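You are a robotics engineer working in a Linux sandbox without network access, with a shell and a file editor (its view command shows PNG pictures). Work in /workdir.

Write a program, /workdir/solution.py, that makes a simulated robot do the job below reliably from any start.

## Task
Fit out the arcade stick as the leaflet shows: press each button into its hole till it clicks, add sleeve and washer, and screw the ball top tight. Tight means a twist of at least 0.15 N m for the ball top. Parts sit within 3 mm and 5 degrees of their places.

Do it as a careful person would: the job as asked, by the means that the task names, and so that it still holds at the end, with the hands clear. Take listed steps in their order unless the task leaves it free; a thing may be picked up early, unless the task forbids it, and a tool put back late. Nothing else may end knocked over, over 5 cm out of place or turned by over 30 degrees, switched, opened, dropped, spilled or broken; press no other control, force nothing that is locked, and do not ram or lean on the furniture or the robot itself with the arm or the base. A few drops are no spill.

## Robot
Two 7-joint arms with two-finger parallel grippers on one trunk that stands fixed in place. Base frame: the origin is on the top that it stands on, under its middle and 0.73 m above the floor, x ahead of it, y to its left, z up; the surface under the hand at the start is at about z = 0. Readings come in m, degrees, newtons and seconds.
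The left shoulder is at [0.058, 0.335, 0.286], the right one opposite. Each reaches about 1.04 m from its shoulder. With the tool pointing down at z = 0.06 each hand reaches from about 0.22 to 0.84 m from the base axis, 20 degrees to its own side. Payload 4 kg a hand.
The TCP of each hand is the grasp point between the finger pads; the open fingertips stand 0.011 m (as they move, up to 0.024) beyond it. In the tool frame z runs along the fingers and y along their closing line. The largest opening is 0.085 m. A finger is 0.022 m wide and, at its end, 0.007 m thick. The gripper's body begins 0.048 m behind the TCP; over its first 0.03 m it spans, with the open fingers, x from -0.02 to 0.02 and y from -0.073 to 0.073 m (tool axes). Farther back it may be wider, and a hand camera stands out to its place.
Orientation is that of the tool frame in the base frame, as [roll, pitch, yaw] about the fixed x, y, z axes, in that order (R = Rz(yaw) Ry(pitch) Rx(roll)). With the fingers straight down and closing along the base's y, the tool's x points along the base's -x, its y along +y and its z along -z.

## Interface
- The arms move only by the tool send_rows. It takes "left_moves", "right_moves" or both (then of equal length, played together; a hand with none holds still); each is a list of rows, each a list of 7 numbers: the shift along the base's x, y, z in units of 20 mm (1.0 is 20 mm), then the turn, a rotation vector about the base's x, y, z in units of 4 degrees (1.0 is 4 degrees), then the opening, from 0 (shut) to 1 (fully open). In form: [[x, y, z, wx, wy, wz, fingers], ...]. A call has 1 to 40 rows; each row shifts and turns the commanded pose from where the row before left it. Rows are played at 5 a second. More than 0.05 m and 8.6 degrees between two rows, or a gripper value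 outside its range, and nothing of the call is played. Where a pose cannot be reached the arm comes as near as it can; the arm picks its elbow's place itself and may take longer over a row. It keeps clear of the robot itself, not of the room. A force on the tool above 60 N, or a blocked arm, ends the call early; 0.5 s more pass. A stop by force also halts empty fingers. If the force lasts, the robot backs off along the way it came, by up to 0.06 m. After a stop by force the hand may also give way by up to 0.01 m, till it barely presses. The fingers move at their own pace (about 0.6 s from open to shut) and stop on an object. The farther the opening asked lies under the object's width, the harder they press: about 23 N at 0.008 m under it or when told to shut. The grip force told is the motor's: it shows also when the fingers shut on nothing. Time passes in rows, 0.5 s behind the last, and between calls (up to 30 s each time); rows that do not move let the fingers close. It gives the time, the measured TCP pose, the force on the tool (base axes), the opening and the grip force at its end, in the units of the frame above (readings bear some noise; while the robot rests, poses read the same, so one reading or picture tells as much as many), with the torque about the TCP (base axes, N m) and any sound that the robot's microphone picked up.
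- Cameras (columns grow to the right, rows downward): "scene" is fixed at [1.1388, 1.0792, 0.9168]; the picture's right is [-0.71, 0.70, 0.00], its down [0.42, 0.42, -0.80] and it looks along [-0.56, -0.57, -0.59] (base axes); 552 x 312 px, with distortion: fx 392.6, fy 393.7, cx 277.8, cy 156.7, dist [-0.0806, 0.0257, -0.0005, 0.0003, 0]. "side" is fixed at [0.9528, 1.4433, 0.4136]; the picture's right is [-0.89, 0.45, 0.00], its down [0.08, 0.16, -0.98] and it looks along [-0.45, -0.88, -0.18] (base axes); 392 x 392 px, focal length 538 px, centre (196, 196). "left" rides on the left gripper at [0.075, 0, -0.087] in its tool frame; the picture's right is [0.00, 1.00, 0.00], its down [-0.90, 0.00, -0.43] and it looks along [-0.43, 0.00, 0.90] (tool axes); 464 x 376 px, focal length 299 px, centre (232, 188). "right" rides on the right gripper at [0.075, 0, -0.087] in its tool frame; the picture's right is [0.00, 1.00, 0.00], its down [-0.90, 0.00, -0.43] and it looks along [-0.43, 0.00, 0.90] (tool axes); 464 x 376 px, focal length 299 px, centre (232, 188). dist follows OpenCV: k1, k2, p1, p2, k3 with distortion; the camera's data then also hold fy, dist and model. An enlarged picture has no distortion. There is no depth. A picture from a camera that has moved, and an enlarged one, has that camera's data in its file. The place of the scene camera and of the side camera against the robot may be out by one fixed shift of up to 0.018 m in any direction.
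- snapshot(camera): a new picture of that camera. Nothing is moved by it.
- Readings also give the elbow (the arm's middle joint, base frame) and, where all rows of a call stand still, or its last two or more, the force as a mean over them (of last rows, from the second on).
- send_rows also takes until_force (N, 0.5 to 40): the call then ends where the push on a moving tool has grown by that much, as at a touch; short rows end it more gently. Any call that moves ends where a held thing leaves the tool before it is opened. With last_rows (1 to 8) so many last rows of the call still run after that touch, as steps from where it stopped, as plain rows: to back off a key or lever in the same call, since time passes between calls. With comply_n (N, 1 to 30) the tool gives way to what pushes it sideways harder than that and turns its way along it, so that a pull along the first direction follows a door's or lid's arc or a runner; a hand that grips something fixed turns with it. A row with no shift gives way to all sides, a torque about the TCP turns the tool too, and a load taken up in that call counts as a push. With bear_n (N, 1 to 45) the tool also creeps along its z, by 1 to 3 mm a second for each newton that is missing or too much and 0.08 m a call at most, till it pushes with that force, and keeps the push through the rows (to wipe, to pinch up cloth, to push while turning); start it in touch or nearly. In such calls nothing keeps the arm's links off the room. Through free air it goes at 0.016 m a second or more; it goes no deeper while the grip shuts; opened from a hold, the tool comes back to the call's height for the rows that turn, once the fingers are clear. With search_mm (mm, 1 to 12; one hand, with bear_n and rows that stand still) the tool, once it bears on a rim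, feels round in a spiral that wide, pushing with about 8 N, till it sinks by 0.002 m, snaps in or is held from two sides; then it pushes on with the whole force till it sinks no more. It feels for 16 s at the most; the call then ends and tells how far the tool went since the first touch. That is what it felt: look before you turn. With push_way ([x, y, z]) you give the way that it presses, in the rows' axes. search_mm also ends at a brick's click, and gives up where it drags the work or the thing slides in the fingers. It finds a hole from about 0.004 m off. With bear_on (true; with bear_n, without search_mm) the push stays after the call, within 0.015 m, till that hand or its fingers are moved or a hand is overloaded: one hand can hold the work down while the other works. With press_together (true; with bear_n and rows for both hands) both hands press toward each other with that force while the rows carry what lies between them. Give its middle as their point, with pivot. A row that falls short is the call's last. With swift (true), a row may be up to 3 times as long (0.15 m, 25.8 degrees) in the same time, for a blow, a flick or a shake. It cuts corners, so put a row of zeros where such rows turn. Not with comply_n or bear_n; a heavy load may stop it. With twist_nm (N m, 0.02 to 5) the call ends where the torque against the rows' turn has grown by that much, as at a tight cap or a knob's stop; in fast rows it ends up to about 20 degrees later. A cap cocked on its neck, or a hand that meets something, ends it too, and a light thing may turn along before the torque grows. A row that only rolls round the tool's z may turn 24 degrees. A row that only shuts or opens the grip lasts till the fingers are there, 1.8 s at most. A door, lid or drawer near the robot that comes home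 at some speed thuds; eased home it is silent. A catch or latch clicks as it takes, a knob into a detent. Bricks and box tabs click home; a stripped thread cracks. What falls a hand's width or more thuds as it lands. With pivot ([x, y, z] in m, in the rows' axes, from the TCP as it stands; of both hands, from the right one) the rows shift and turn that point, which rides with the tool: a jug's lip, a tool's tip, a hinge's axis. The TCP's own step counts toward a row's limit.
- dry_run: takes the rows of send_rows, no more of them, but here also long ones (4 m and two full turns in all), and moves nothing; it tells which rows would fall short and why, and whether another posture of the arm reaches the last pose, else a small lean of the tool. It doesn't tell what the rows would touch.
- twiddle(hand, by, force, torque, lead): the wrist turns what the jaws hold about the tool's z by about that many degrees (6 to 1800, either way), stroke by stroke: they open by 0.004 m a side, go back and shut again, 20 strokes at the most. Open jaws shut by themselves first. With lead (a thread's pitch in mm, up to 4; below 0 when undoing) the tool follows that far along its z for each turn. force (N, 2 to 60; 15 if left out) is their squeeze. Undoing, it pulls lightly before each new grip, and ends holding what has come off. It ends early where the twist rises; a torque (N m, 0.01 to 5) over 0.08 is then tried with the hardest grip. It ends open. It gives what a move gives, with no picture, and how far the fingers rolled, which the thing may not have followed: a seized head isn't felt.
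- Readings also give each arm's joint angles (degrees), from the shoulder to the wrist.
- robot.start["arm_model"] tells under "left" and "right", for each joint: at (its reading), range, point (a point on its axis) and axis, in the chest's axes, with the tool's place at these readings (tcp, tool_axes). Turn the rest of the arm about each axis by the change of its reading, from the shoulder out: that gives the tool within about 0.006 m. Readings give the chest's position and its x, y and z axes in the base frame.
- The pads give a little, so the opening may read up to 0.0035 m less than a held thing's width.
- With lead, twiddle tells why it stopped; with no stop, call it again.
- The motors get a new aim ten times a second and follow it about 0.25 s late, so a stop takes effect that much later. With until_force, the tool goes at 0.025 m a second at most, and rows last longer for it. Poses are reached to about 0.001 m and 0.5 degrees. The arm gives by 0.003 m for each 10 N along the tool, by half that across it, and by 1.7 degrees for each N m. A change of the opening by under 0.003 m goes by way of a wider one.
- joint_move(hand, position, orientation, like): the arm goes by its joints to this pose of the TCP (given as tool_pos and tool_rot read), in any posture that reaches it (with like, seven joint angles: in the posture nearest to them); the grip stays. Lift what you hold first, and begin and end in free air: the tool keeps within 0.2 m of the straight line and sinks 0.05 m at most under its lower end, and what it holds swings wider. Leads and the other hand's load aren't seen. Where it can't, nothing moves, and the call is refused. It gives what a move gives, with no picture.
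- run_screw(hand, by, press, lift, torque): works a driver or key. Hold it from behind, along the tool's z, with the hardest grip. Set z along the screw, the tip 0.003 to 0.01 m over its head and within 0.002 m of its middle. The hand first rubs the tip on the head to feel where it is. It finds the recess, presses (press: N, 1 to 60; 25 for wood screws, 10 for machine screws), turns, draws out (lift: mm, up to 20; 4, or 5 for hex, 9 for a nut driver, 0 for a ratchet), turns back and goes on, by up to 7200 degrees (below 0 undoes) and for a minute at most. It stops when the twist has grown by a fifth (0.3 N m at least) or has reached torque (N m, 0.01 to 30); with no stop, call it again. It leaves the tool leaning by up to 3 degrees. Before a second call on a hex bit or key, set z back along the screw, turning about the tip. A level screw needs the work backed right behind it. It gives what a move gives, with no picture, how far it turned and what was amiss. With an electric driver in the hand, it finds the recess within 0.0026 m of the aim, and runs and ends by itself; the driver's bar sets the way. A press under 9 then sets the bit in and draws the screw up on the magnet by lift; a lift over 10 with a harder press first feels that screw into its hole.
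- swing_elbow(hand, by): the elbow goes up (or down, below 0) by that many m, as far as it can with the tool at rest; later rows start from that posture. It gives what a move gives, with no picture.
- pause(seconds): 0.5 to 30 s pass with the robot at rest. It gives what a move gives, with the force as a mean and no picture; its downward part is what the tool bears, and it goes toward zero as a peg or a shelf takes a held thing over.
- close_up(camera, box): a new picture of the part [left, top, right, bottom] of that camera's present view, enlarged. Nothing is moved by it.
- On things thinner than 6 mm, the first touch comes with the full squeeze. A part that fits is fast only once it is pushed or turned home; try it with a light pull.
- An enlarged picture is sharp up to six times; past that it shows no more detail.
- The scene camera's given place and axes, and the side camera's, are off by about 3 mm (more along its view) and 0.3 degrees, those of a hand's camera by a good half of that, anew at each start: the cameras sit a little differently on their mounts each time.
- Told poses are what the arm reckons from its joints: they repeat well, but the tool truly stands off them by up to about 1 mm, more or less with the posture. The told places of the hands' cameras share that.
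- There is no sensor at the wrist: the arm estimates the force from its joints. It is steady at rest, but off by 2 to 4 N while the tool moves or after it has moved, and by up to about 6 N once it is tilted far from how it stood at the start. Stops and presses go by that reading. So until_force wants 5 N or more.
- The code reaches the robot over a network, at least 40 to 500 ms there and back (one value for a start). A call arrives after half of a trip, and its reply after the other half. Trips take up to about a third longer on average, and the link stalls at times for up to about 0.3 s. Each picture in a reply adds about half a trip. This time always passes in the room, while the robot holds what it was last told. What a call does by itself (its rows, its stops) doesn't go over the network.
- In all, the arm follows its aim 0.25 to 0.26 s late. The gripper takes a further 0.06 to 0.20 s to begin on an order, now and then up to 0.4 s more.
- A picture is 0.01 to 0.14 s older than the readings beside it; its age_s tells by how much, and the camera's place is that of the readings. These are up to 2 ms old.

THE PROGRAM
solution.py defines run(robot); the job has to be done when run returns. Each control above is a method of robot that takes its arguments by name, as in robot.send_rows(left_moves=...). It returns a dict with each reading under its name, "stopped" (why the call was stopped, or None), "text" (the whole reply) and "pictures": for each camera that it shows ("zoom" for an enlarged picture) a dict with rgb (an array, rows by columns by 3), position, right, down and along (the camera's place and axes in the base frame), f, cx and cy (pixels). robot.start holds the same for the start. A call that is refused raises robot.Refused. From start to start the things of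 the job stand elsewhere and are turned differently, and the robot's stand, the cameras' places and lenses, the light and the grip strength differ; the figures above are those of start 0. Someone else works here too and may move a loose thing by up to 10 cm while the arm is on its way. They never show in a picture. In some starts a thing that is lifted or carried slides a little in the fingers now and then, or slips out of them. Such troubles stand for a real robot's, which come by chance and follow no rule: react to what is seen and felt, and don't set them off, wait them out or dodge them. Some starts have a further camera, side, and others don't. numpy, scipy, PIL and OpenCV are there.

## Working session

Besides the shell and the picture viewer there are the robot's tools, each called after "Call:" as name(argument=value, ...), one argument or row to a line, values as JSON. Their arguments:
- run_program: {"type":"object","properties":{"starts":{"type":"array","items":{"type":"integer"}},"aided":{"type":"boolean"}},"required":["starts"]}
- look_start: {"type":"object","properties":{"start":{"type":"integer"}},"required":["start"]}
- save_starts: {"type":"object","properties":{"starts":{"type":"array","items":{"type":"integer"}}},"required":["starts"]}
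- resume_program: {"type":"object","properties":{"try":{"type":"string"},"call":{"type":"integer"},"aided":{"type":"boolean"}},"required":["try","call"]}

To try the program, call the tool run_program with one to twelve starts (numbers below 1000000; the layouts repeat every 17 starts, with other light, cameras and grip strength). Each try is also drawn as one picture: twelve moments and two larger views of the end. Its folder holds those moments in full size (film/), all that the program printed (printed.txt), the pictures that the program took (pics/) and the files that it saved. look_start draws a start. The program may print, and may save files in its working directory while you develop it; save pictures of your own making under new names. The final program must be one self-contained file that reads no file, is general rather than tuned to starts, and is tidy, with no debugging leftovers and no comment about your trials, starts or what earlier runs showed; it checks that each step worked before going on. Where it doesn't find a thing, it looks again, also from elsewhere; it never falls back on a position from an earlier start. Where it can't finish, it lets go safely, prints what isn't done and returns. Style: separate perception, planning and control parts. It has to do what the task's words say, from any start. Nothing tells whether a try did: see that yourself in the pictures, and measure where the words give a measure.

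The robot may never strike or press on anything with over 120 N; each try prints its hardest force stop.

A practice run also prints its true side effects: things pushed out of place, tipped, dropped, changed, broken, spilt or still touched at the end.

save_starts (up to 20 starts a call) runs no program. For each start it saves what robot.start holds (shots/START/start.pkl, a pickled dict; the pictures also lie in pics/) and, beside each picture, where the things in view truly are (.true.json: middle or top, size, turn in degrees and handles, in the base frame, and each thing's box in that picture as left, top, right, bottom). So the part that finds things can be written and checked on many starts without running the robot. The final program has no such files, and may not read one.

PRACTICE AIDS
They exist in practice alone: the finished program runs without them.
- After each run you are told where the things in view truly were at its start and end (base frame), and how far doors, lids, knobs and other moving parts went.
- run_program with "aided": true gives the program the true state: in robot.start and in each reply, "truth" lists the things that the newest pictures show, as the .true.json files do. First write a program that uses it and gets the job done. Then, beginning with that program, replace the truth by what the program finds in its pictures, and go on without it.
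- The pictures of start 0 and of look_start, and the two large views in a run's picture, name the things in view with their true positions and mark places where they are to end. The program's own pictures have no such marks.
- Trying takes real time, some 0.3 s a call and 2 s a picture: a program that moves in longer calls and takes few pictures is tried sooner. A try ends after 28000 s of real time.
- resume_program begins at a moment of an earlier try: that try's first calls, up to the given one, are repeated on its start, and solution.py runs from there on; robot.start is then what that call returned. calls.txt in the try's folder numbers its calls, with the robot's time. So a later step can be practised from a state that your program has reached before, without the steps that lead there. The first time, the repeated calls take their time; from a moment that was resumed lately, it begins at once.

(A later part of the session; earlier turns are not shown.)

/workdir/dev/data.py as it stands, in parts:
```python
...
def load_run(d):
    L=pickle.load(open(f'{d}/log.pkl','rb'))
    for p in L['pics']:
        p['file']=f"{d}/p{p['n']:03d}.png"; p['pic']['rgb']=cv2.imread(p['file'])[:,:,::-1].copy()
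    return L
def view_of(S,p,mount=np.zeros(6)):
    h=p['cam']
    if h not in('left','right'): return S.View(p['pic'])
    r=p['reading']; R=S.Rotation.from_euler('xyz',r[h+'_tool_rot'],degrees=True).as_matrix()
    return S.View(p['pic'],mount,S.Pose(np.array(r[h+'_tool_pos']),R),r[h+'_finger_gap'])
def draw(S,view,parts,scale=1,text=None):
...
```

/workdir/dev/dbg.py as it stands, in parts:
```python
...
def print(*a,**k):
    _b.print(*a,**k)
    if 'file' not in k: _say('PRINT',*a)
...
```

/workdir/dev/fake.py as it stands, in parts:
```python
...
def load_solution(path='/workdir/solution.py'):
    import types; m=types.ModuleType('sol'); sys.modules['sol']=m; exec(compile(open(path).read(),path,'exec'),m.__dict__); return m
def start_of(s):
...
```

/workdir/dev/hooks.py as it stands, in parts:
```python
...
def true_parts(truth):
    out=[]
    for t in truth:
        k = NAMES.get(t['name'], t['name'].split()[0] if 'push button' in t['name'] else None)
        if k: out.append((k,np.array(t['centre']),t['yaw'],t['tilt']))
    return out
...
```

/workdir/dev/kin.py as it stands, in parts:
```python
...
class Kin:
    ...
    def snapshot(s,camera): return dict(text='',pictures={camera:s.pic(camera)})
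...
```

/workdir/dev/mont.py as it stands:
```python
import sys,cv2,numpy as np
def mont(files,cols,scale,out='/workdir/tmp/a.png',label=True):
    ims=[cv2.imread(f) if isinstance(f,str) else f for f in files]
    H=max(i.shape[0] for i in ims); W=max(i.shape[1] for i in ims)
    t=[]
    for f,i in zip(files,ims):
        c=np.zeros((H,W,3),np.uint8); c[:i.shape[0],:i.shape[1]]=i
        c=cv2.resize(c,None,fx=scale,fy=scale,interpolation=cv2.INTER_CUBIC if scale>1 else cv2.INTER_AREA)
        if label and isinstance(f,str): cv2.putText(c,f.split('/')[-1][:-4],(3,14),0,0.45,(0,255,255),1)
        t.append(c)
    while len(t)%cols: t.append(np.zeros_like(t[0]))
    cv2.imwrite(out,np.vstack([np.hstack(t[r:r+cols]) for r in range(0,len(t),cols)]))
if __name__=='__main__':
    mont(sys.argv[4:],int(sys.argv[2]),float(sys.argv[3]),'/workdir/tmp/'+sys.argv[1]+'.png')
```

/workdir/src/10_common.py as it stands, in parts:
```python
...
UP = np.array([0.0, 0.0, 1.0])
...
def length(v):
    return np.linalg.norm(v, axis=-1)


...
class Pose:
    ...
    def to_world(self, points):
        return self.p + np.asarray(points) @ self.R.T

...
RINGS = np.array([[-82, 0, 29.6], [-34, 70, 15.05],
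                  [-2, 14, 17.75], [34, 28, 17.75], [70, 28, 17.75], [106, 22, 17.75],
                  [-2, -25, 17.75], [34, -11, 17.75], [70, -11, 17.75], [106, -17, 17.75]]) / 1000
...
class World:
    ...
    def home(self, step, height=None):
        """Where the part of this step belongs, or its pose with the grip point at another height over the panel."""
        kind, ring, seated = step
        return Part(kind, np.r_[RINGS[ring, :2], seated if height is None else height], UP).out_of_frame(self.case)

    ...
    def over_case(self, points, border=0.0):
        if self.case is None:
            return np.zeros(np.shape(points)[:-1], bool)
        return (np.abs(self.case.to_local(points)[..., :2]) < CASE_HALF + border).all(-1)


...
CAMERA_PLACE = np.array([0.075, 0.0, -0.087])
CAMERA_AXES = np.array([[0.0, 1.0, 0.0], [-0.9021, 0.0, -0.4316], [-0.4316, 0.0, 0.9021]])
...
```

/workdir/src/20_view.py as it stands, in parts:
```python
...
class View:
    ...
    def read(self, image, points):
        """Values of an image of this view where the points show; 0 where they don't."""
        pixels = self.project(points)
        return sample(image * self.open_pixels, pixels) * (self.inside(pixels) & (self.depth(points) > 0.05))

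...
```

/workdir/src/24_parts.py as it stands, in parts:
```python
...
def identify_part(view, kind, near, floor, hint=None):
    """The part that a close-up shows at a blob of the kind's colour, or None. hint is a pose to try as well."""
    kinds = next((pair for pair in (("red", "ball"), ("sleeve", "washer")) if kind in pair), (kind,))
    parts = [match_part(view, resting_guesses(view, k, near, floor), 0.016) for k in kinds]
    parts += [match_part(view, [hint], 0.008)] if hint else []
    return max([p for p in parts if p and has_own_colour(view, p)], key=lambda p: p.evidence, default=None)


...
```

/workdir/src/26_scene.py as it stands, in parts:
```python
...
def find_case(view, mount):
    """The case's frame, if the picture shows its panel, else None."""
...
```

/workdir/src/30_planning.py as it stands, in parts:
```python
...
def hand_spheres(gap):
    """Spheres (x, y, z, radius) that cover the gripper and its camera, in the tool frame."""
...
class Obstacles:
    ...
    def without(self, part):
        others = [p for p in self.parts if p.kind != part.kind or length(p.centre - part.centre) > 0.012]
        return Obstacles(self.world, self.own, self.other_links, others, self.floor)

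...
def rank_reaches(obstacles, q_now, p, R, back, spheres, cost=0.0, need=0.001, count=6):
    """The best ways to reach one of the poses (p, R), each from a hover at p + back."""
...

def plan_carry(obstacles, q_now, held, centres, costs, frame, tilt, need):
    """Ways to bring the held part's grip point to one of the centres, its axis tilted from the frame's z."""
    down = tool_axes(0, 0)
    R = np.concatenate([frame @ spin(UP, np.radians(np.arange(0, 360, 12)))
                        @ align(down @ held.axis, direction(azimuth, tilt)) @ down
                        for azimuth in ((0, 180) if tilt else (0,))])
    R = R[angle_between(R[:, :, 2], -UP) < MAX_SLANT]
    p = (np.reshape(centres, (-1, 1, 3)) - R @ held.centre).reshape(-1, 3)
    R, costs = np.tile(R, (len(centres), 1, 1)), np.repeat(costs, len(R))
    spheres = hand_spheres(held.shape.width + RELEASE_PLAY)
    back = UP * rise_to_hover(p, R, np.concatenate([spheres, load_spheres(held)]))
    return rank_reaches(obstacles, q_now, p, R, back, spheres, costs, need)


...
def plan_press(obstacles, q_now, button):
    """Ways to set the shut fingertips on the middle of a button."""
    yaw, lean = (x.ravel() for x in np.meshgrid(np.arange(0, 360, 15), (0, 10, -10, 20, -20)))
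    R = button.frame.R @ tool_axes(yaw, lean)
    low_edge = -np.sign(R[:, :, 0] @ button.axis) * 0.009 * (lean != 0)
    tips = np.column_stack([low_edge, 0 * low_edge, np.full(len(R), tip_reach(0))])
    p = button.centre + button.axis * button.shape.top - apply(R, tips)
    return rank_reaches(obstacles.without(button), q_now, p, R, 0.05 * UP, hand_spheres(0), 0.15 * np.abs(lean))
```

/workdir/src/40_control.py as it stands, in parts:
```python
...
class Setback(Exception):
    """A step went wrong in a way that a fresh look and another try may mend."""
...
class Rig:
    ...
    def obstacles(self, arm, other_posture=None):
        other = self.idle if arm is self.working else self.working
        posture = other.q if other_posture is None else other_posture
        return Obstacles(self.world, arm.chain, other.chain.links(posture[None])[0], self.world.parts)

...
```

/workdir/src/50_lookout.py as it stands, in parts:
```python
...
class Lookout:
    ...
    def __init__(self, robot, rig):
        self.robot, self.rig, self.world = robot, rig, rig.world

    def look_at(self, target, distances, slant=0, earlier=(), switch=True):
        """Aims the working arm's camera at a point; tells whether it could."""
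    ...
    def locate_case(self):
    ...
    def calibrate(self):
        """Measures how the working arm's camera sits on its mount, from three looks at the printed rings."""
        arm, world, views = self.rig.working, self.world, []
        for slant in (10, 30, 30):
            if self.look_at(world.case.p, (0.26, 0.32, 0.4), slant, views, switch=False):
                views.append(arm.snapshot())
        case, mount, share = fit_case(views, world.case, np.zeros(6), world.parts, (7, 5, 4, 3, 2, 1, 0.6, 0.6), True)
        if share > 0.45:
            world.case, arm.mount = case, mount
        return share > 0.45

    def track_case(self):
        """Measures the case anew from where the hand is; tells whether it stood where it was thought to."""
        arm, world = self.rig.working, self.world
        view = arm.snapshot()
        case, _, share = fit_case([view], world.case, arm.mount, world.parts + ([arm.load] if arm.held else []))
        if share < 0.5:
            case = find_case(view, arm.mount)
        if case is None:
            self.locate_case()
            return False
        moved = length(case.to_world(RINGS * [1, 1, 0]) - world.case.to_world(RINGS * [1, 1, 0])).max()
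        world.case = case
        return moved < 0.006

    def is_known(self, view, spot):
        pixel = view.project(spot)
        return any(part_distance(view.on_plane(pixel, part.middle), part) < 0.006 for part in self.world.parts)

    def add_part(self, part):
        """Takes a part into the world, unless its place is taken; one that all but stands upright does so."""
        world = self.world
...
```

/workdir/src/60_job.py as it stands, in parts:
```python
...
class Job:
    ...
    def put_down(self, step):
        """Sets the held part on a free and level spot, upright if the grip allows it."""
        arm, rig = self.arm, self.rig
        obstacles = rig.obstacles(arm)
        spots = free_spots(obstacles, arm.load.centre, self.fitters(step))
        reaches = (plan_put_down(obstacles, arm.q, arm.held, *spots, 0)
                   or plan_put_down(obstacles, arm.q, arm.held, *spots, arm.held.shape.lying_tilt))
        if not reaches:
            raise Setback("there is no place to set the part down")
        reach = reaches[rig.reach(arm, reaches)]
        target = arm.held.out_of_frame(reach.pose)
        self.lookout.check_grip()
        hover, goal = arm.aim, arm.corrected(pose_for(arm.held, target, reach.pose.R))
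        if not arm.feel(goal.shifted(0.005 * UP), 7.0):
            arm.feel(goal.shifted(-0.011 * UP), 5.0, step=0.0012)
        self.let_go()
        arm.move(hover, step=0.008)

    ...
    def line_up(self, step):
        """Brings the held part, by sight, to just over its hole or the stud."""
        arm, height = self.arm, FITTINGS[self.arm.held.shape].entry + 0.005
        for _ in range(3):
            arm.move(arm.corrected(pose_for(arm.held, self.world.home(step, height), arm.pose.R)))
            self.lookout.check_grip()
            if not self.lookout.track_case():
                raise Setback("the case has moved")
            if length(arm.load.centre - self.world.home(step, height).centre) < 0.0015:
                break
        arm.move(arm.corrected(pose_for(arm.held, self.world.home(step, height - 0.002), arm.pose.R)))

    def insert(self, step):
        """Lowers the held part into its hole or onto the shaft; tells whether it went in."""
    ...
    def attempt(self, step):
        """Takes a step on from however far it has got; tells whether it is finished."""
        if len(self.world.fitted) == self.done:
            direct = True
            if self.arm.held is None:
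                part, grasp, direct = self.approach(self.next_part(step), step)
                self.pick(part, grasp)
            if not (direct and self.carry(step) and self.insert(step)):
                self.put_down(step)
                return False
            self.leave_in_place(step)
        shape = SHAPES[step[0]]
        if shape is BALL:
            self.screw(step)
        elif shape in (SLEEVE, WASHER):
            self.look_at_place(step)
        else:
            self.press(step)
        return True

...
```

View /workdir/runs/010_start8/film.png

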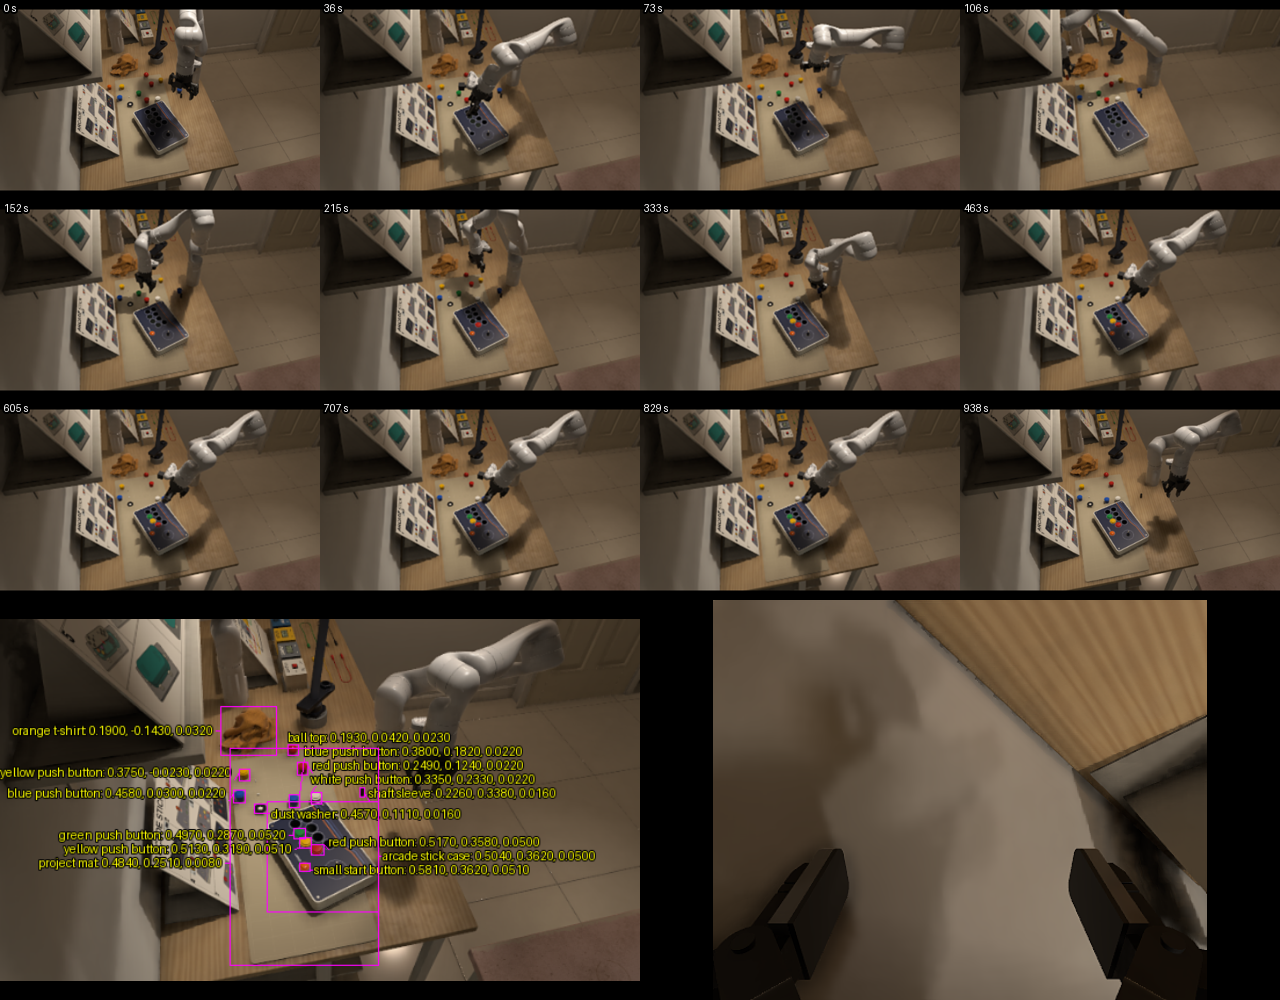

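```bash
cd /workdir/runs/010_start8 && grep -v "^[0-9]* \(snapshot\|close_up\)" calls.log | cut -c1-220 | awk '/attempt \(.blue/{c++} c==1' | head -70; grep "# case" calls.log | awk '{print $NF}' | tr '\n' ' ' | cut -c1-400
```

```text
   # >> attempt ('blue', 5, 0.002)
   # >> approach  ('blue', 5, 0.002)
   # plan_pick blue [192.3 306.3  26.6] ax [0. 0. 1.] tilt 0.0 sc 0.82 lean<= 30 -> ('cost 6.3 clear 5.7', 'lean', 19, 'low', np.False_) cpu 0.6
194 joint_move l t 317.9 [0.1983, 0.3059, 0.1333] [-179.9, -19.0, -180.0] F [1.2, 0.1, -2.3] gap 0.0 q [-52, 48, -91, 137, -142, -67, -68]  
195 send_rows l t 319.2 [0.1984, 0.3058, 0.1333] [-179.9, -19.1, -179.9] F [1.0, 0.0, -2.6] gap 0.0 q [-52, 48, -91, 137, -142, -67, -68]  
196 send_rows l t 321.1 [0.1985, 0.3058, 0.1333] [-179.9, -19.1, -179.9] F [1.0, -0.1, -2.7] gap 0.0554 q [-52, 48, -91, 137, -142, -67, -68]  
   # identify blue [192. 306.  17.] -> blue [192.3 306.1  26.1] ax [-0.013  0.019  1.   ] tilt 1.3 sc 0.84 | err [ 0.4 -0.1  0.3] true tilt 0
   # identify sleeve [159. 363.  20.] -> None 
   # plan_pick blue [192.4 305.9  26.1] ax [0. 0. 1.] tilt 0.0 sc 0.84 lean<= 30 -> ('cost 5.8 clear 5.7', 'lean', 19, 'low', np.False_) cpu 0.6
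200 joint_move l t 325.5 [0.1985, 0.3058, 0.1333] [-179.9, -19.1, -179.9] F [0.9, -0.2, -2.8] gap 0.0554 q [-52, 48, -91, 137, -142, -67, -68]  
201 send_rows l t 326.8 [0.1985, 0.3058, 0.1333] [-179.9, -19.1, -179.9] F [0.7, -0.2, -2.7] gap 0.0554 q [-52, 48, -91, 137, -142, -67, -68]  
   # >> pick  
202 send_rows l t 328.6 [0.1985, 0.3058, 0.1333] [-179.9, -19.1, -179.9] F [0.7, -0.3, -2.7] gap 0.0436 q [-52, 48, -91, 137, -142, -67, -68]  
203 send_rows l t 333.1 [0.1978, 0.3057, 0.0467] [179.7, -18.9, -179.9] F [0.6, 1.0, -0.2] gap 0.0436 q [-39, 56, -71, 143, -122, -53, -80] {'until_force': 7.0} 
204 send_rows l t 334.8 [0.1984, 0.3061, 0.0438] [179.7, -18.8, -179.9] F [0.2, 0.8, -0.2] gap 0.0436 q [-39, 56, -70, 143, -122, -53, -81] {'until_force': 6.0} 
205 send_rows l t 336.6 [0.1985, 0.3061, 0.044] [179.7, -18.8, -179.9] F [0.0, 0.8, -0.3] gap 0.0327 q [-39, 56, -70, 143, -122, -53, -81]  
206 send_rows l t 340.1 [0.1985, 0.3058, 0.1336] [179.9, -19.0, -180.0] F [1.0, 0.3, -1.1] gap 0.0323 q [-52, 47, -90, 137, -143, -66, -68]  
   # held blue [-0.   0.  18.7] ax [ 0.326  0.    -0.946] tilt 161.0 sc 0.00 -> blue [ 0.6  0.6 19. ] ax [ 0.317  0.004 -0.948] tilt 161.5 sc 0.79 | err [-0.3  0.4  0. ] true tilt 0
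   # >> carry ('blue', 5, 0.002)
208 send_rows l t 342.6 [0.1984, 0.3054, 0.1607] [179.9, -19.0, -180.0] F [-0.5, -0.2, -0.6] gap 0.0323 q [-55, 45, -96, 134, -148, -71, -65]  
209 joint_move l t 345.9 [0.4768, 0.2652, 0.1603] [-179.4, -19.8, -92.9] F [-1.4, -0.6, -3.0] gap 0.0323 q [-44, 42, -62, 104, -158, -52, -110]  
210 send_rows l t 347.2 [0.4764, 0.2654, 0.1604] [-179.4, -19.8, -93.0] F [-1.1, -0.4, -3.0] gap 0.0323 q [-44, 42, -62, 104, -158, -52, -110]  
   # held blue [ 0.6  0.6 19. ] ax [ 0.317  0.004 -0.948] tilt 161.5 sc 0.79 -> blue [-0.7  0.5 18.6] ax [ 0.315 -0.002 -0.949] tilt 161.7 sc 0.76 | err [-0.1  0.5 -0.1] true tilt 1
   # case [503.2 363.   58.7] [  -0.17   -1.91 -116.53] moved [0. 0. 0.] share 0.00
   # >> locate_case
213 joint_move l t 351.3 [0.4975, 0.3951, 0.2873] [179.9, -26.0, -79.9] F [-0.8, -0.5, -2.2] gap 0.0323 q [-66, 48, -83, 86, -156, -77, -112]  
214 send_rows l t 352.5 [0.4975, 0.3946, 0.2871] [179.9, -26.0, -79.9] F [-0.6, -0.3, -2.0] gap 0.0323 q [-66, 48, -83, 86, -156, -77, -112]  
   # case [503.  363.3  57.9] [   0.06   -2.16 -116.33] moved [-0.9  0.3 -0.1] share 0.75
216 joint_move l t 356.0 [0.4755, 0.2651, 0.1603] [-178.5, -19.8, -92.9] F [0.9, 0.2, -1.9] gap 0.0323 q [-45, 42, -63, 105, -158, -50, -111]  
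217 send_rows l t 357.2 [0.4757, 0.2651, 0.1605] [-178.5, -19.9, -92.8] F [0.9, -0.1, -2.4] gap 0.0323 q [-45, 42, -63, 105, -158, -50, -111]  
   # held blue [-0.7  0.5 18.6] ax [ 0.315 -0.002 -0.949] tilt 161.7 sc 0.76 -> blue [-0.6  0.2 18.5] ax [ 0.314 -0.005 -0.949] tilt 161.7 sc 0.76 | err [-0.1  1.   0.1] true tilt 2
   # case [503.  363.3  57.9] [   0.06   -2.16 -116.33] moved [0. 0. 0.] share 0.00
   # >> locate_case
220 joint_move l t 361.4 [0.4869, 0.3913, 0.2872] [-179.9, -26.0, -60.0] F [0.5, -0.8, -2.7] gap 0.0323 q [-75, 48, -93, 96, -150, -67, -138]  
221 send_rows l t 362.6 [0.4869, 0.391, 0.2867] [-179.9, -25.9, -60.0] F [0.7, -0.4, -2.2] gap 0.0323 q [-75, 48, -92, 97, -150, -67, -138]  
   # case [503.2 363.4  58. ] [  -0.44   -1.6  -116.46] moved [-0.  -0.8  0. ] share 0.77
223 joint_move l t 366.1 [0.4753, 0.264, 0.1601] [-179.3, -19.7, -92.6] F [0.9, 0.6, -1.3] gap 0.0323 q [-44, 42, -63, 105, -158, -51, -111]  
224 send_rows l t 367.3 [0.4753, 0.2643, 0.1602] [-179.3, -19.7, -92.5] F [0.7, 0.1, -1.4] gap 0.0323 q [-44, 42, -63, 105, -158, -51, -111]  
   # held blue [-0.6  0.2 18.5] ax [ 0.314 -0.005 -0.949] tilt 161.7 sc 0.76 -> blue [-0.5  0.  18.5] ax [ 0.313 -0.006 -0.95 ] tilt 161.7 sc 0.74 | err [-0.7  0.3  0.8] true tilt 1
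   # case [503.2 363.4  58. ] [  -0.44   -1.6  -116.46] moved [0. 0. 0.] share 0.00
   # >> locate_case
227 joint_move l t 371.4 [0.4973, 0.395, 0.287] [180.0, -26.0, -80.2] F [1.0, -0.2, -3.3] gap 0.0323 q [-67, 48, -83, 86, -156, -77, -112]  
228 send_rows l t 372.7 [0.4975, 0.3947, 0.2868] [-179.9, -25.9, -80.3] F [1.0, 0.2, -2.9] gap 0.0323 q [-66, 48, -83, 86, -156, -77, -112]  
   # case [502.8 363.4  58.6] [   0.07   -1.11 -116.38] moved [-0.9  0.   0.6] share 0.73
230 joint_move l t 376.1 [0.4753, 0.2646, 0.16] [-179.1, -18.9, -92.7] F [0.1, 0.6, -2.1] gap 0.0323 q [-44, 42, -63, 105, -157, -51, -112]  
231 send_rows l t 377.4 [0.4753, 0.2646, 0.1601] [-179.1, -19.0, -92.7] F [0.3, 0.2, -2.1] gap 0.0323 q [-44, 42, -63, 105, -157, -51, -112]  
   # held blue [-0.5  0.  18.5] ax [ 0.313 -0.006 -0.95 ] tilt 161.7 sc 0.74 -> blue [-0.2  0.2 18.1] ax [ 0.314 -0.005 -0.949] tilt 161.7 sc 0.76 | err [0.2 0.8 0.1] true tilt 1
   # case [502.8 363.4  58.6] [   0.07   -1.11 -116.38] moved [0. 0. 0.] share 0.00
   # >> locate_case
234 joint_move l t 381.4 [0.4975, 0.3948, 0.288] [179.7, -26.0, -80.0] F [0.9, -0.2, -1.6] gap 0.0323 q [-66, 48, -83, 85, -156, -78, -112]  
235 send_rows l t 382.7 [0.4972, 0.3949, 0.2875] [179.7, -25.9, -80.1] F [0.6, 0.3, -1.4] gap 0.0323 q [-66, 48, -83, 85, -156, -78, -112]  
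   # case [502.9 363.1  58.2] [  -0.11   -1.12 -116.4 ] moved [ 0.4 -0.1  0.2] share 0.74
   # PRINT Step 5 (blue): the part could not be brought over its place; trying again.
0.52 0.11] 0.95 0.98 0.96 0.98 0.99 0.99 0.94 0.95 0.97 0.94 0.96 0.96 0.00 0.75 0.00 0.77 0.00 0.73 0.00 0.74 0.00 0.74 0.00 0.77 0.00 0.71 0.00 0.69 0.00 0.74 0.00 0.72 0.00 0.75 0.00 0.72 0.00 0.77 0.00 0.75 0.00 0.76 0.00 0.74 0.00 0.76 0.00 0.73 0.00 0.72 0.00 0.75 0.00 0.78 0.00 0.73 0.00 0.75 0.00 0.71 0.00 0.74 0.00 0.75 0.00 0.74 0.00 0.70 0.00 0.73 0.00 0.74 0.00 0.74 0.00 0.73 0.00 0.71
```

```bash
cd /workdir && cat src/26_scene.py
```

```text
def table_grid(low, high, cell):
    x, y = np.meshgrid(np.arange(low[0], high[0], cell), np.arange(low[1], high[1], cell), indexing="ij")
    return np.stack([x, y, np.zeros_like(x)], -1)


def place_pattern(evidence, grid, points, weights, yaws):
    """Tries a pattern of weighted points all over a grid at these yaws (degrees).

    evidence(points) gives what the pictures show at points in space. Returns (score, pose) for each yaw.
    """
    cell = grid[1, 0, 0] - grid[0, 0, 0]
    margin = int(length(points[:, :2]).max() / cell) + 2
    heights, layer = np.unique(points[:, 2].round(4), return_inverse=True)
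    layers = [np.pad(evidence(grid + z * UP).astype(np.float32), margin) for z in heights]
    rows, columns = grid.shape[:2]
    found = []
    for yaw in yaws:
        R = turn(np.radians(yaw) * UP)
        score = np.zeros((rows, columns), np.float32)
        for k, (i, j), weight in zip(layer, np.rint((points @ R.T)[:, :2] / cell).astype(int) + margin, weights):
            cv2.scaleAdd(layers[k][i:i + rows, j:j + columns], float(weight), score, score)
        found.append((score.max() / np.abs(weights).sum(), Pose(grid.reshape(-1, 3)[score.argmax()], R)))
    return sorted(found, key=lambda pair: -pair[0])


def contrast(view, fine, coarse, full):
    """Brightness against the surroundings, from -1 to 1; a ratio of exp(full) counts in full."""
    grey = np.log(view.rgb.min(2) + 10)
    return np.clip((cv2.GaussianBlur(grey, (0, 0), fine) - cv2.GaussianBlur(grey, (0, 0), coarse)) / full, -1, 1)


def find_leaflet(views):
    """The leaflet's frame, from its dark drawings on white, or None."""
    u, v = (x.ravel() for x in np.meshgrid(np.arange(10, 420, 16), np.arange(12, 260, 18)))
    dark = sum(d * ((u > left) & (u < right) & (v > low) & (v < high)) for left, right, low, high, d in LEAFLET_DRAWINGS)
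    points = (np.outer(u - 210, [1, 0, 0]) + np.outer(v, unit(LEAFLET_TOP))) / 1000
    images = [contrast(view, 1.5, 14, 0.25) for view in views]

    def evidence(where):
        return sum(view.read(image, where) for view, image in zip(views, images))

    found = place_pattern(evidence, table_grid((-0.1, -0.7), (1.1, 1.0), 0.008), points, dark.mean() - dark,
                          range(-180, 1, 3))
    score, pose = found[0]
    rival = next(s for s, other in found if angle_between(other.R[:, 0], pose.R[:, 0]) > 25)
    return pose if score > 0.25 and score > 1.25 * rival else None


def ring_points(spacing):
    """Points and tangents on the printed rings, in the case's frame, but not where two rings meet."""
    points, tangents = (np.concatenate(x) for x in zip(*(circle(np.r_[x, y, 0], UP, r, spacing) for x, y, r in RINGS)))
    apart = np.abs(length(points[:, None, :2] - RINGS[:, :2]) - RINGS[:, 2])
    keep = np.sort(apart, 1)[:, 1] > 0.003
    return points[keep], tangents[keep]


def guess_case(view):
    """Rough frames of the case, from the white lines on its dark panel; the best first."""
    rings = ring_points(0.008)[0]
    rim = np.concatenate([np.linspace(a, b, 16) for a, b in (((-1, -1), (1, -1)), ((1, -1), (1, 1)),
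                                                              ((1, 1), (-1, 1)), ((-1, 1), (-1, -1)))])
    flat = np.concatenate([rings[:, :2], rim * (CASE_HALF - 0.002), rim * (CASE_HALF - 0.009),
                           np.repeat(RINGS[2:, :2], 3, 0) + np.tile([[0.008, 0], [-0.004, 0.007], [-0.004, -0.007]], (8, 1))])
    weights = np.r_[np.ones(len(rings) + len(rim)), -np.ones(len(rim)), np.full(24, -2.0)]
    image = contrast(view, 1.5, 6, 0.3)
    below = view.on_plane(view.centre, PANEL_HEIGHT * UP)
    found = place_pattern(lambda where: view.read(image, where), table_grid(below - 0.36, below + 0.36, 0.003),
                          np.column_stack([flat, np.full(len(flat), PANEL_HEIGHT)]), weights, range(0, 360, 3))
    rival = next(pair for pair in found if angle_between(pair[1].R[:, 0], found[0][1].R[:, 0]) > 20)
    return [(score, pose.shifted(PANEL_HEIGHT * UP)) for score, pose in (found[0], rival)]


def ring_misses(view, case, width, covers):
    """How far the white rings lie from where the case's frame puts them; covers are parts that may hide them."""
    points, tangents = ring_points(0.002)
    points, tangents = case.to_world(points), tangents @ case.R.T
    seen = view.sees(points, 0.003)
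    for part in covers:
        seen &= ~behind_part(points, view.eye, part, -0.0006)
    offsets = np.linspace(-width - 0.001, width + 0.001, 29)
    normals, pixels = across_edges(view, points[seen], tangents[seen], offsets)
    pixel = view.pixel_width(case.p)
    lines = sample(contrast(view, max(0.7, 0.0003 / pixel), max(2.0, 0.0012 / pixel), 2.0), pixels)
    return (points[seen], normals, *nearest_peaks(lines, offsets, 0.02))


def fit_case(views, case, mount, covers=(), widths=(4, 3, 2, 1, 0.6), calibrate=False):
    """Moves the case, and the camera's mount if asked, till the rings lie on those in the pictures.

    Returns the case's frame, the mount and the share of the rings that was found.
    """
    prior = np.r_[0.01, 0.01, 0.003, 0.03, 0.03, 0.1, np.repeat([0.002, 0.004] if calibrate else [1e-7, 1e-7], 3)]
    drift = np.r_[np.zeros(6), mount * calibrate]
    for width in np.array(widths) / 1000:
        rows = []
        for view in views:
            view.remount(mount)
            points, normals, misses, trust = ring_misses(view, case, width, covers)
            rows.append(np.column_stack([normals, np.cross(points - case.p, normals), -normals @ view.axes.T,
                                         np.cross(points - view.eye, normals) @ view.axes.T, misses, trust]))
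        rows = np.concatenate(rows)
        if len(rows) < 60:
            return case, mount, 0.0
        step = robust_step(rows[:, :12], rows[:, 12], rows[:, 13], width / 4, prior, drift)
        drift += step
        case, mount = Pose(case.p + step[:3], turn(step[3:6]) @ case.R), mount + step[6:]
    return case, mount, np.mean(rows[:, 13] * (np.abs(rows[:, 12] - rows[:, :12] @ step) < 0.0004))


def find_case(view, mount):
    """The case's frame, if the picture shows its panel, else None."""
    for score, guess in guess_case(view):
        if score > 0.38:
            case, _, share = fit_case([view], guess, mount)
            if share > 0.45:
                return case
    return None


def map_table(view):
    """Spots on the table that are covered by cloth, and spots around which it is plain, hence bare and level."""
    below = view.on_plane(view.centre, np.zeros(3))
    grid = table_grid(below - 0.3, below + 0.3, 0.004) + MAT_THICKNESS * UP
    seen = view.sees(grid, 0.006) & (view.depth(grid) < 0.6)
    rgb = sample(cv2.GaussianBlur(view.rgb, (0, 0), 1.0), view.project(grid))
    cloth = ndimage.binary_opening((hue_map(rgb, *CLOTH_HUE) > 0.5) & seen, iterations=6)
    slope = length(np.concatenate(colour_slopes(rgb, 0.5), 2))
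    plain = ndimage.binary_erosion(seen & (slope < 0.06) & ~ndimage.binary_dilation(cloth, iterations=8),
                                   np.ones((11, 11)))
    return [list(grid[::5, ::5][mask[::5, ::5], :2]) for mask in (cloth, plain)]
```

```bash
cd /workdir && python3 - <<'E'
p='src/26_scene.py'; s=open(p).read()
s=s.replace('''def fit_case(views, case, mount, covers=(), widths=(4, 3, 2, 1, 0.6), calibrate=False):
    """Moves the case, and the camera's mount if asked, till the rings lie on those in the pictures.

    Returns the case's frame, the mount and the share of the rings that was found.
    """
    prior = np.r_[0.01, 0.01, 0.003, 0.03, 0.03, 0.1, np.repeat([0.002, 0.004] if calibrate else [1e-7, 1e-7], 3)]
    drift = np.r_[np.zeros(6), mount * calibrate]
''','''# How far a fit may move the case (shift and turn) and the camera on its mount (shift and turn).
FINDING = np.array([0.01, 0.01, 0.003, 0.03, 0.03, 0.1] + [1e-7] * 6)
TRACKING = np.array([0.004, 0.004, 0.0006, 0.003, 0.003, 0.01] + [1e-7] * 6)
CALIBRATING = np.r_[FINDING[:6], [0.002] * 3, [0.004] * 3]


def fit_case(views, case, mount, prior, covers=(), widths=(4, 3, 2, 1, 0.6)):
    """Moves the case, and the camera's mount if the prior lets it, till the rings lie on those in the pictures.

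    Returns the case's frame, the mount and the share of the rings that was found.
    """
    drift = np.zeros(12)
''')
s=s.replace("if len(rows) < 60:","if len(rows) < (16 if prior is TRACKING else 100):")
s=s.replace("fit_case([view], guess, mount)","fit_case([view], guess, mount, FINDING)")
open(p,'w').write(s)
p='src/50_lookout.py'; s=open(p).read()
s=s.replace("fit_case(views, world.case, np.zeros(6), world.parts, (7, 5, 4, 3, 2, 1, 0.6, 0.6), True)","fit_case(views, world.case, np.zeros(6), CALIBRATING, world.parts,\n                                      (7, 5, 4, 3, 2, 1, 0.6, 0.6))")
a=s.index("    def track_case"); b=s.index("    def is_known")
s=s[:a]+'''    def track_case(self):
        """Measures the case anew; tells whether that went without finding it moved and without moving the hand.

        Where the rings don't show from here it looks from above, and relies on that look the next time.
        """
        arm, world, before = self.rig.working, self.world, self.world.case
        view = arm.snapshot()
        case, _, share = fit_case([view], before, arm.mount, TRACKING, world.parts + ([arm.load] if arm.held else []))
        if share < 0.5:
            case = find_case(view, arm.mount)
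        if case is None and self.case_is_fresh:
            return True
        if case is None:
            self.locate_case()
            self.case_is_fresh = True
            return False
        world.case = case
        return length(case.to_world(RINGS * [1, 1, 0]) - before.to_world(RINGS * [1, 1, 0])).max() < 0.006

'''+s[b:]
s=s.replace('''        self.robot, self.rig, self.world = robot, rig, rig.world
''','''        self.robot, self.rig, self.world = robot, rig, rig.world
        self.case_is_fresh = False
''')
open(p,'w').write(s)
p='src/60_job.py'; s=open(p).read()
s=s.replace('''        if len(self.world.fitted) == self.done:
            direct = True
''','''        self.lookout.case_is_fresh = False
        if len(self.world.fitted) == self.done:
            direct = True
''')
s=s.replace('''        reach = reaches[rig.reach(arm, reaches)]
        if not self.lookout.track_case():
            raise Setback("the case has moved")
        seen, home''','''        for _ in range(3):
            reach = reaches[rig.reach(arm, reaches)]
            if self.lookout.track_case():
                break
        if length(world.home(step).centre - planned.centre) > 0.005:
            raise Setback("the case has moved")
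        seen, home''')
open(p,'w').write(s)
p='src/30_planning.py'; s=open(p).read()
s=s.replace('''def plan_carry(obstacles, q_now, held, centres, costs, frame, tilt, need):''','''def blindness(world, p, R):
    """A cost for poses over the case from which the hand's camera sees few of the printed rings."""
    rings = world.case.to_world(RINGS * [1, 1, 0])
    x = (np.einsum("nji,nkj->nki", R, rings - p[:, None]) - CAMERA_PLACE) @ CAMERA_AXES.T
    in_sight = (np.abs(x[..., 0]) < 0.7 * x[..., 2]) & (np.abs(x[..., 1] + 0.2 * x[..., 2]) < 0.4 * x[..., 2])
    return 0.3 * np.maximum(3 - in_sight.sum(1), 0) * world.over_case(p)


def plan_carry(obstacles, q_now, held, centres, costs, frame, tilt, need):''')
s=s.replace('''    return rank_reaches(obstacles, q_now, p, R, back, spheres, costs, need)''','''    return rank_reaches(obstacles, q_now, p, R, back, spheres, costs + blindness(obstacles.world, p + back / 2, R), need)''')
s=s.replace('''    return rank_reaches(obstacles.without(button), q_now, p, R, 0.05 * UP, hand_spheres(0), 0.15 * np.abs(lean))''','''    cost = 0.15 * np.abs(lean) + blindness(obstacles.world, p + 0.05 * UP, R)
    return rank_reaches(obstacles.without(button), q_now, p, R, 0.05 * UP, hand_spheres(0), cost)''')
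open(p,'w').write(s)
p='dev/kin.py'; s=open(p).read()
open(p,'w').write(s)
E
dev/build.sh dev/hooks.py; export OMP_NUM_THREADS=1 OPENBLAS_NUM_THREADS=1; timeout 100 python3 dev/kin.py 8 & (timeout -s INT 70 python3 dev/kin.py 5 2>&1 | tail -30 | cut -c1-200); wait
```

```text
The arcade stick is fitted out.
L 8 sim 525 calls 295 cpu 25 l:start0/0 l:red0/0 l:yellow0/9 l:green0/0 l:blue0/19 l:white0/0 l:blue0/0 l:red0/0 l:yellow0/0 l:sleeve0/18 l:washer0/0 l:ball0/0
  File "/workdir/solution.py", line 2011, in attempt
    part, grasp, direct = self.approach(self.next_part(step), step)
                          ~~~~~~~~~~~~~^^^^^^^^^^^^^^^^^^^^^^^^^^^^
  File "/workdir/solution.py", line 1768, in approach
    grasps, direct = self.plan_fetch(part, step)
                     ~~~~~~~~~~~~~~~^^^^^^^^^^^^
  File "/workdir/solution.py", line 1759, in plan_fetch
    grasps = rig.choose(indirect, work)
  File "/workdir/solution.py", line 1503, in choose
    postures = self.parking(other, work)
  File "/workdir/solution.py", line 1490, in parking
    return plan_parking(self.obstacles(arm), arm.q, work, other.chain.shoulder)
  File "/workdir/solution.py", line 1161, in plan_parking
    room = obstacles.with_floor(HOVER + 0.02).posture_clearance(q[near], hand_spheres(FULL_GAP))
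  File "/workdir/solution.py", line 1027, in posture_clearance
    return np.minimum(self.hand_clearance(p, R, spheres), self.arm_clearance(q))
                                                          ~~~~~~~~~~~~~~~~~~^^^
  File "/workdir/solution.py", line 1021, in arm_clearance
    found = np.minimum(self.robot(points), self.room(points))
                       ~~~~~~~~~~^^^^^^^^
  File "/workdir/solution.py", line 971, in robot
    return np.min(found, 0)
           ~~~~~~^^^^^^^^^^
    return _wrapreduction(a, np.minimum, 'min', axis, None, out,
                          keepdims=keepdims, initial=initial, where=where)
    return ufunc.reduce(obj, axis, dtype, out, **passkwargs)
           ~~~~~~~~~~~~^^^^^^^^^^^^^^^^^^^^^^^^^^^^^^^^^^^^^
KeyboardInterrupt
```

```bash
cd /workdir && ls runs; cat tmp/p6.py | head -40; python3 - <<'E'
import sys; sys.path.insert(0,'dev')
from fake import *
np.set_printoptions(precision=3,suppress=True,linewidth=200)
S=load_solution()
for n in (5,14):
    T=start_of(n)['truth']
    print(n,[(t['name'][:9],t['centre'],t.get('tilt')) for t in T])
E
```

```text
002_start7
003_start7
004_start7
005_start7
006_start7
007_start4
007_start9
009_start17
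009_start18
009_start22
009_start27
009_start28
009_start31
010_start8
import sys; sys.path.insert(0,'/workdir/dev')
from data import *
from fake import *
S=load_solution()
t0=time.time(); rng=np.random.default_rng(1); sc=[]
for d in sorted(glob.glob('/workdir/runs/009*')):
    L=load_run(d)
    for p in L['pics']:
        if not p['zoom']: continue
        v=view_of(S,p); k=p['note']['kind']; mid=p['note']['middle']
        tr=min(S.true_parts(L['start']['truth']),key=lambda t:S.length(t[1]-mid))
        for kk in sorted({k,'white','sleeve'}|({'start','yellow','red'} if k in('start','yellow','red') else set())):
            b=S.identify_part(v,kk,mid+np.r_[rng.uniform(-0.006,0.006,2),0],0.003)
            right=b is not None and b.kind==k and S.length(b.middle-mid)<0.009 and abs(b.tilt-tr[3])<6
            if kk==k and right: sc.append((round(b.score,2),k))
            if (kk==k and not right) or (kk!=k and b is not None and not right): print(d[-2:],p['n'],k,'as',kk,'->',b and (b.kind,((b.middle-mid)*1000).round(1),round(b.tilt),round(b.score,2),round(b.evidence)))
print(time.time()-t0,sorted(sc)[:12])
5 [('arcade st', [0.54, 0.379, 0.05], 2), ('shaft sle', [0.395, -0.023, 0.022], 0), ('dust wash', [0.457, 0.111, 0.016], 0), ('small sta', [0.44, 0.038, 0.022], 0), ('red push ', [0.253, 0.156, 0.022], 0), ('yellow pu', [0.324, 0.136, 0.022], 0), ('green pus', [0.362, 0.212, 0.022], 0), ('blue push', [0.285, 0.081, 0.022], 0), ('white pus', [0.204, 0.245, 0.016], 85), ('blue push', [0.144, 0.191, 0.016], 85), ('red push ', [0.276, 0.252, 0.022], 0), ('yellow pu', [0.338, -0.096, 0.022], 0), ('ball top', [0.24, 0.016, 0.023], 0), ('orange t-', [0.19, -0.143, 0.032], None), ('project m', [0.484, 0.251, 0.008], 0)]
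14 [('arcade st', [0.518, 0.378, 0.05], 0), ('shaft sle', [0.195, 0.146, 0.022], 0), ('dust wash', [0.422, 0.076, 0.016], 0), ('small sta', [0.089, 0.007, 0.013], 85), ('red push ', [0.1, 0.224, 0.016], 0), ('yellow pu', [0.191, 0.262, 0.016], 0), ('green pus', [0.377, -0.049, 0.022], 0), ('blue push', [0.178, 0.098, 0.022], 0), ('white pus', [0.26, -0.014, 0.022], 0), ('blue push', [0.24, 0.201, 0.022], 0), ('red push ', [0.385, 0.127, 0.022], 0), ('yellow pu', [0.247, 0.089, 0.022], 0), ('ball top', [0.322, 0.266, 0.023], 0), ('orange t-', [0.155, -0.179, 0.032], None)]
```

```bash
cd /workdir && cat > tmp/l1.py <<'E'
import sys,json; sys.path.insert(0,'/workdir/dev')
from data import *
from fake import *
S=load_solution(); ims=[]; out={}
for d in sorted(glob.glob('/workdir/runs/009*')):
    L=load_run(d)
    for p in L['pics']:
        if not p['zoom']: continue
        v=view_of(S,p); k=p['note']['kind']; mid=p['note']['middle']
        tr=min(S.true_parts(L['start']['truth']),key=lambda t:S.length(t[1]-mid))
        if tr[3]<5: continue
        b=S.identify_part(v,k,mid,0.003); print(d[-2:],int(d[-2:])%17,p['n'],k,b.centre,b.axis,'az',np.degrees(np.arctan2(b.axis[1],b.axis[0])).round(),'true yaw',tr[2],'tilt',tr[3])
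        if int(d[-2:])%17 in(5,14):
            ims.append(draw(S,v,[b],1,k))
            prev=[x for x in L['pics'] if x['n']<p['n'] and not x['zoom']]
            if prev: ims.append(draw(S,view_of(S,prev[-1]),[b],1))
ims=[cv2.resize(i,(464,376)) for i in ims]
cv2.imwrite('tmp/a.png',np.vstack([np.hstack(ims[0::2][:3]),np.hstack(ims[1::2][:3])]))
E
python3 tmp/l1.py
```

```text
17 0 22 green [0.1276 0.243  0.0162] [-0.5371  0.839   0.0875] az 123.0 true yaw -148.0 tilt 85
17 0 27 green [0.1281 0.2432 0.0177] [-0.5378  0.8399  0.0723] az 123.0 true yaw -148.0 tilt 85
18 1 9 red [0.193  0.2003 0.03  ] [-0.3106  0.0046  0.9505] az 179.0 true yaw 66.0 tilt 18
18 1 16 sleeve [0.5533 0.0732 0.0059] [ 1.      0.0026 -0.0081] az 0.0 true yaw -90.0 tilt 90
18 1 27 sleeve [0.5362 0.0753 0.0117] [-0.9999 -0.0085 -0.0116] az -180.0 true yaw -90.0 tilt 90
18 1 29 red [0.1917 0.1991 0.0285] [-0.3125  0.0019  0.9499] az 180.0 true yaw 66.0 tilt 18
22 5 13 white [0.1985 0.2528 0.0169] [-0.7332  0.6753  0.0801] az 137.0 true yaw 44.0 tilt 85
22 5 23 blue [0.1384 0.199  0.0152] [-0.6988  0.7104  0.0838] az 135.0 true yaw 39.0 tilt 85
22 5 27 white [0.197  0.2524 0.0164] [-0.7277  0.682   0.0733] az 137.0 true yaw 44.0 tilt 85
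22 5 29 blue [0.1375 0.1983 0.0159] [-0.702   0.7087  0.0697] az 135.0 true yaw 39.0 tilt 85
27 10 13 red [0.5227 0.1501 0.0135] [ 0.9944 -0.0626  0.0854] az -4.0 true yaw 74.0 tilt 85
27 10 31 red [0.5221 0.1479 0.0155] [ 0.9933 -0.0611  0.0982] az -4.0 true yaw 74.0 tilt 85
31 14 17 start [ 0.0828 -0.0009  0.0155] [-0.6707 -0.7385  0.0691] az -132.0 true yaw -30.0 tilt 85
31 14 27 start [ 0.0818 -0.0011  0.0142] [-0.673  -0.7367  0.0659] az -132.0 true yaw -30.0 tilt 85
```

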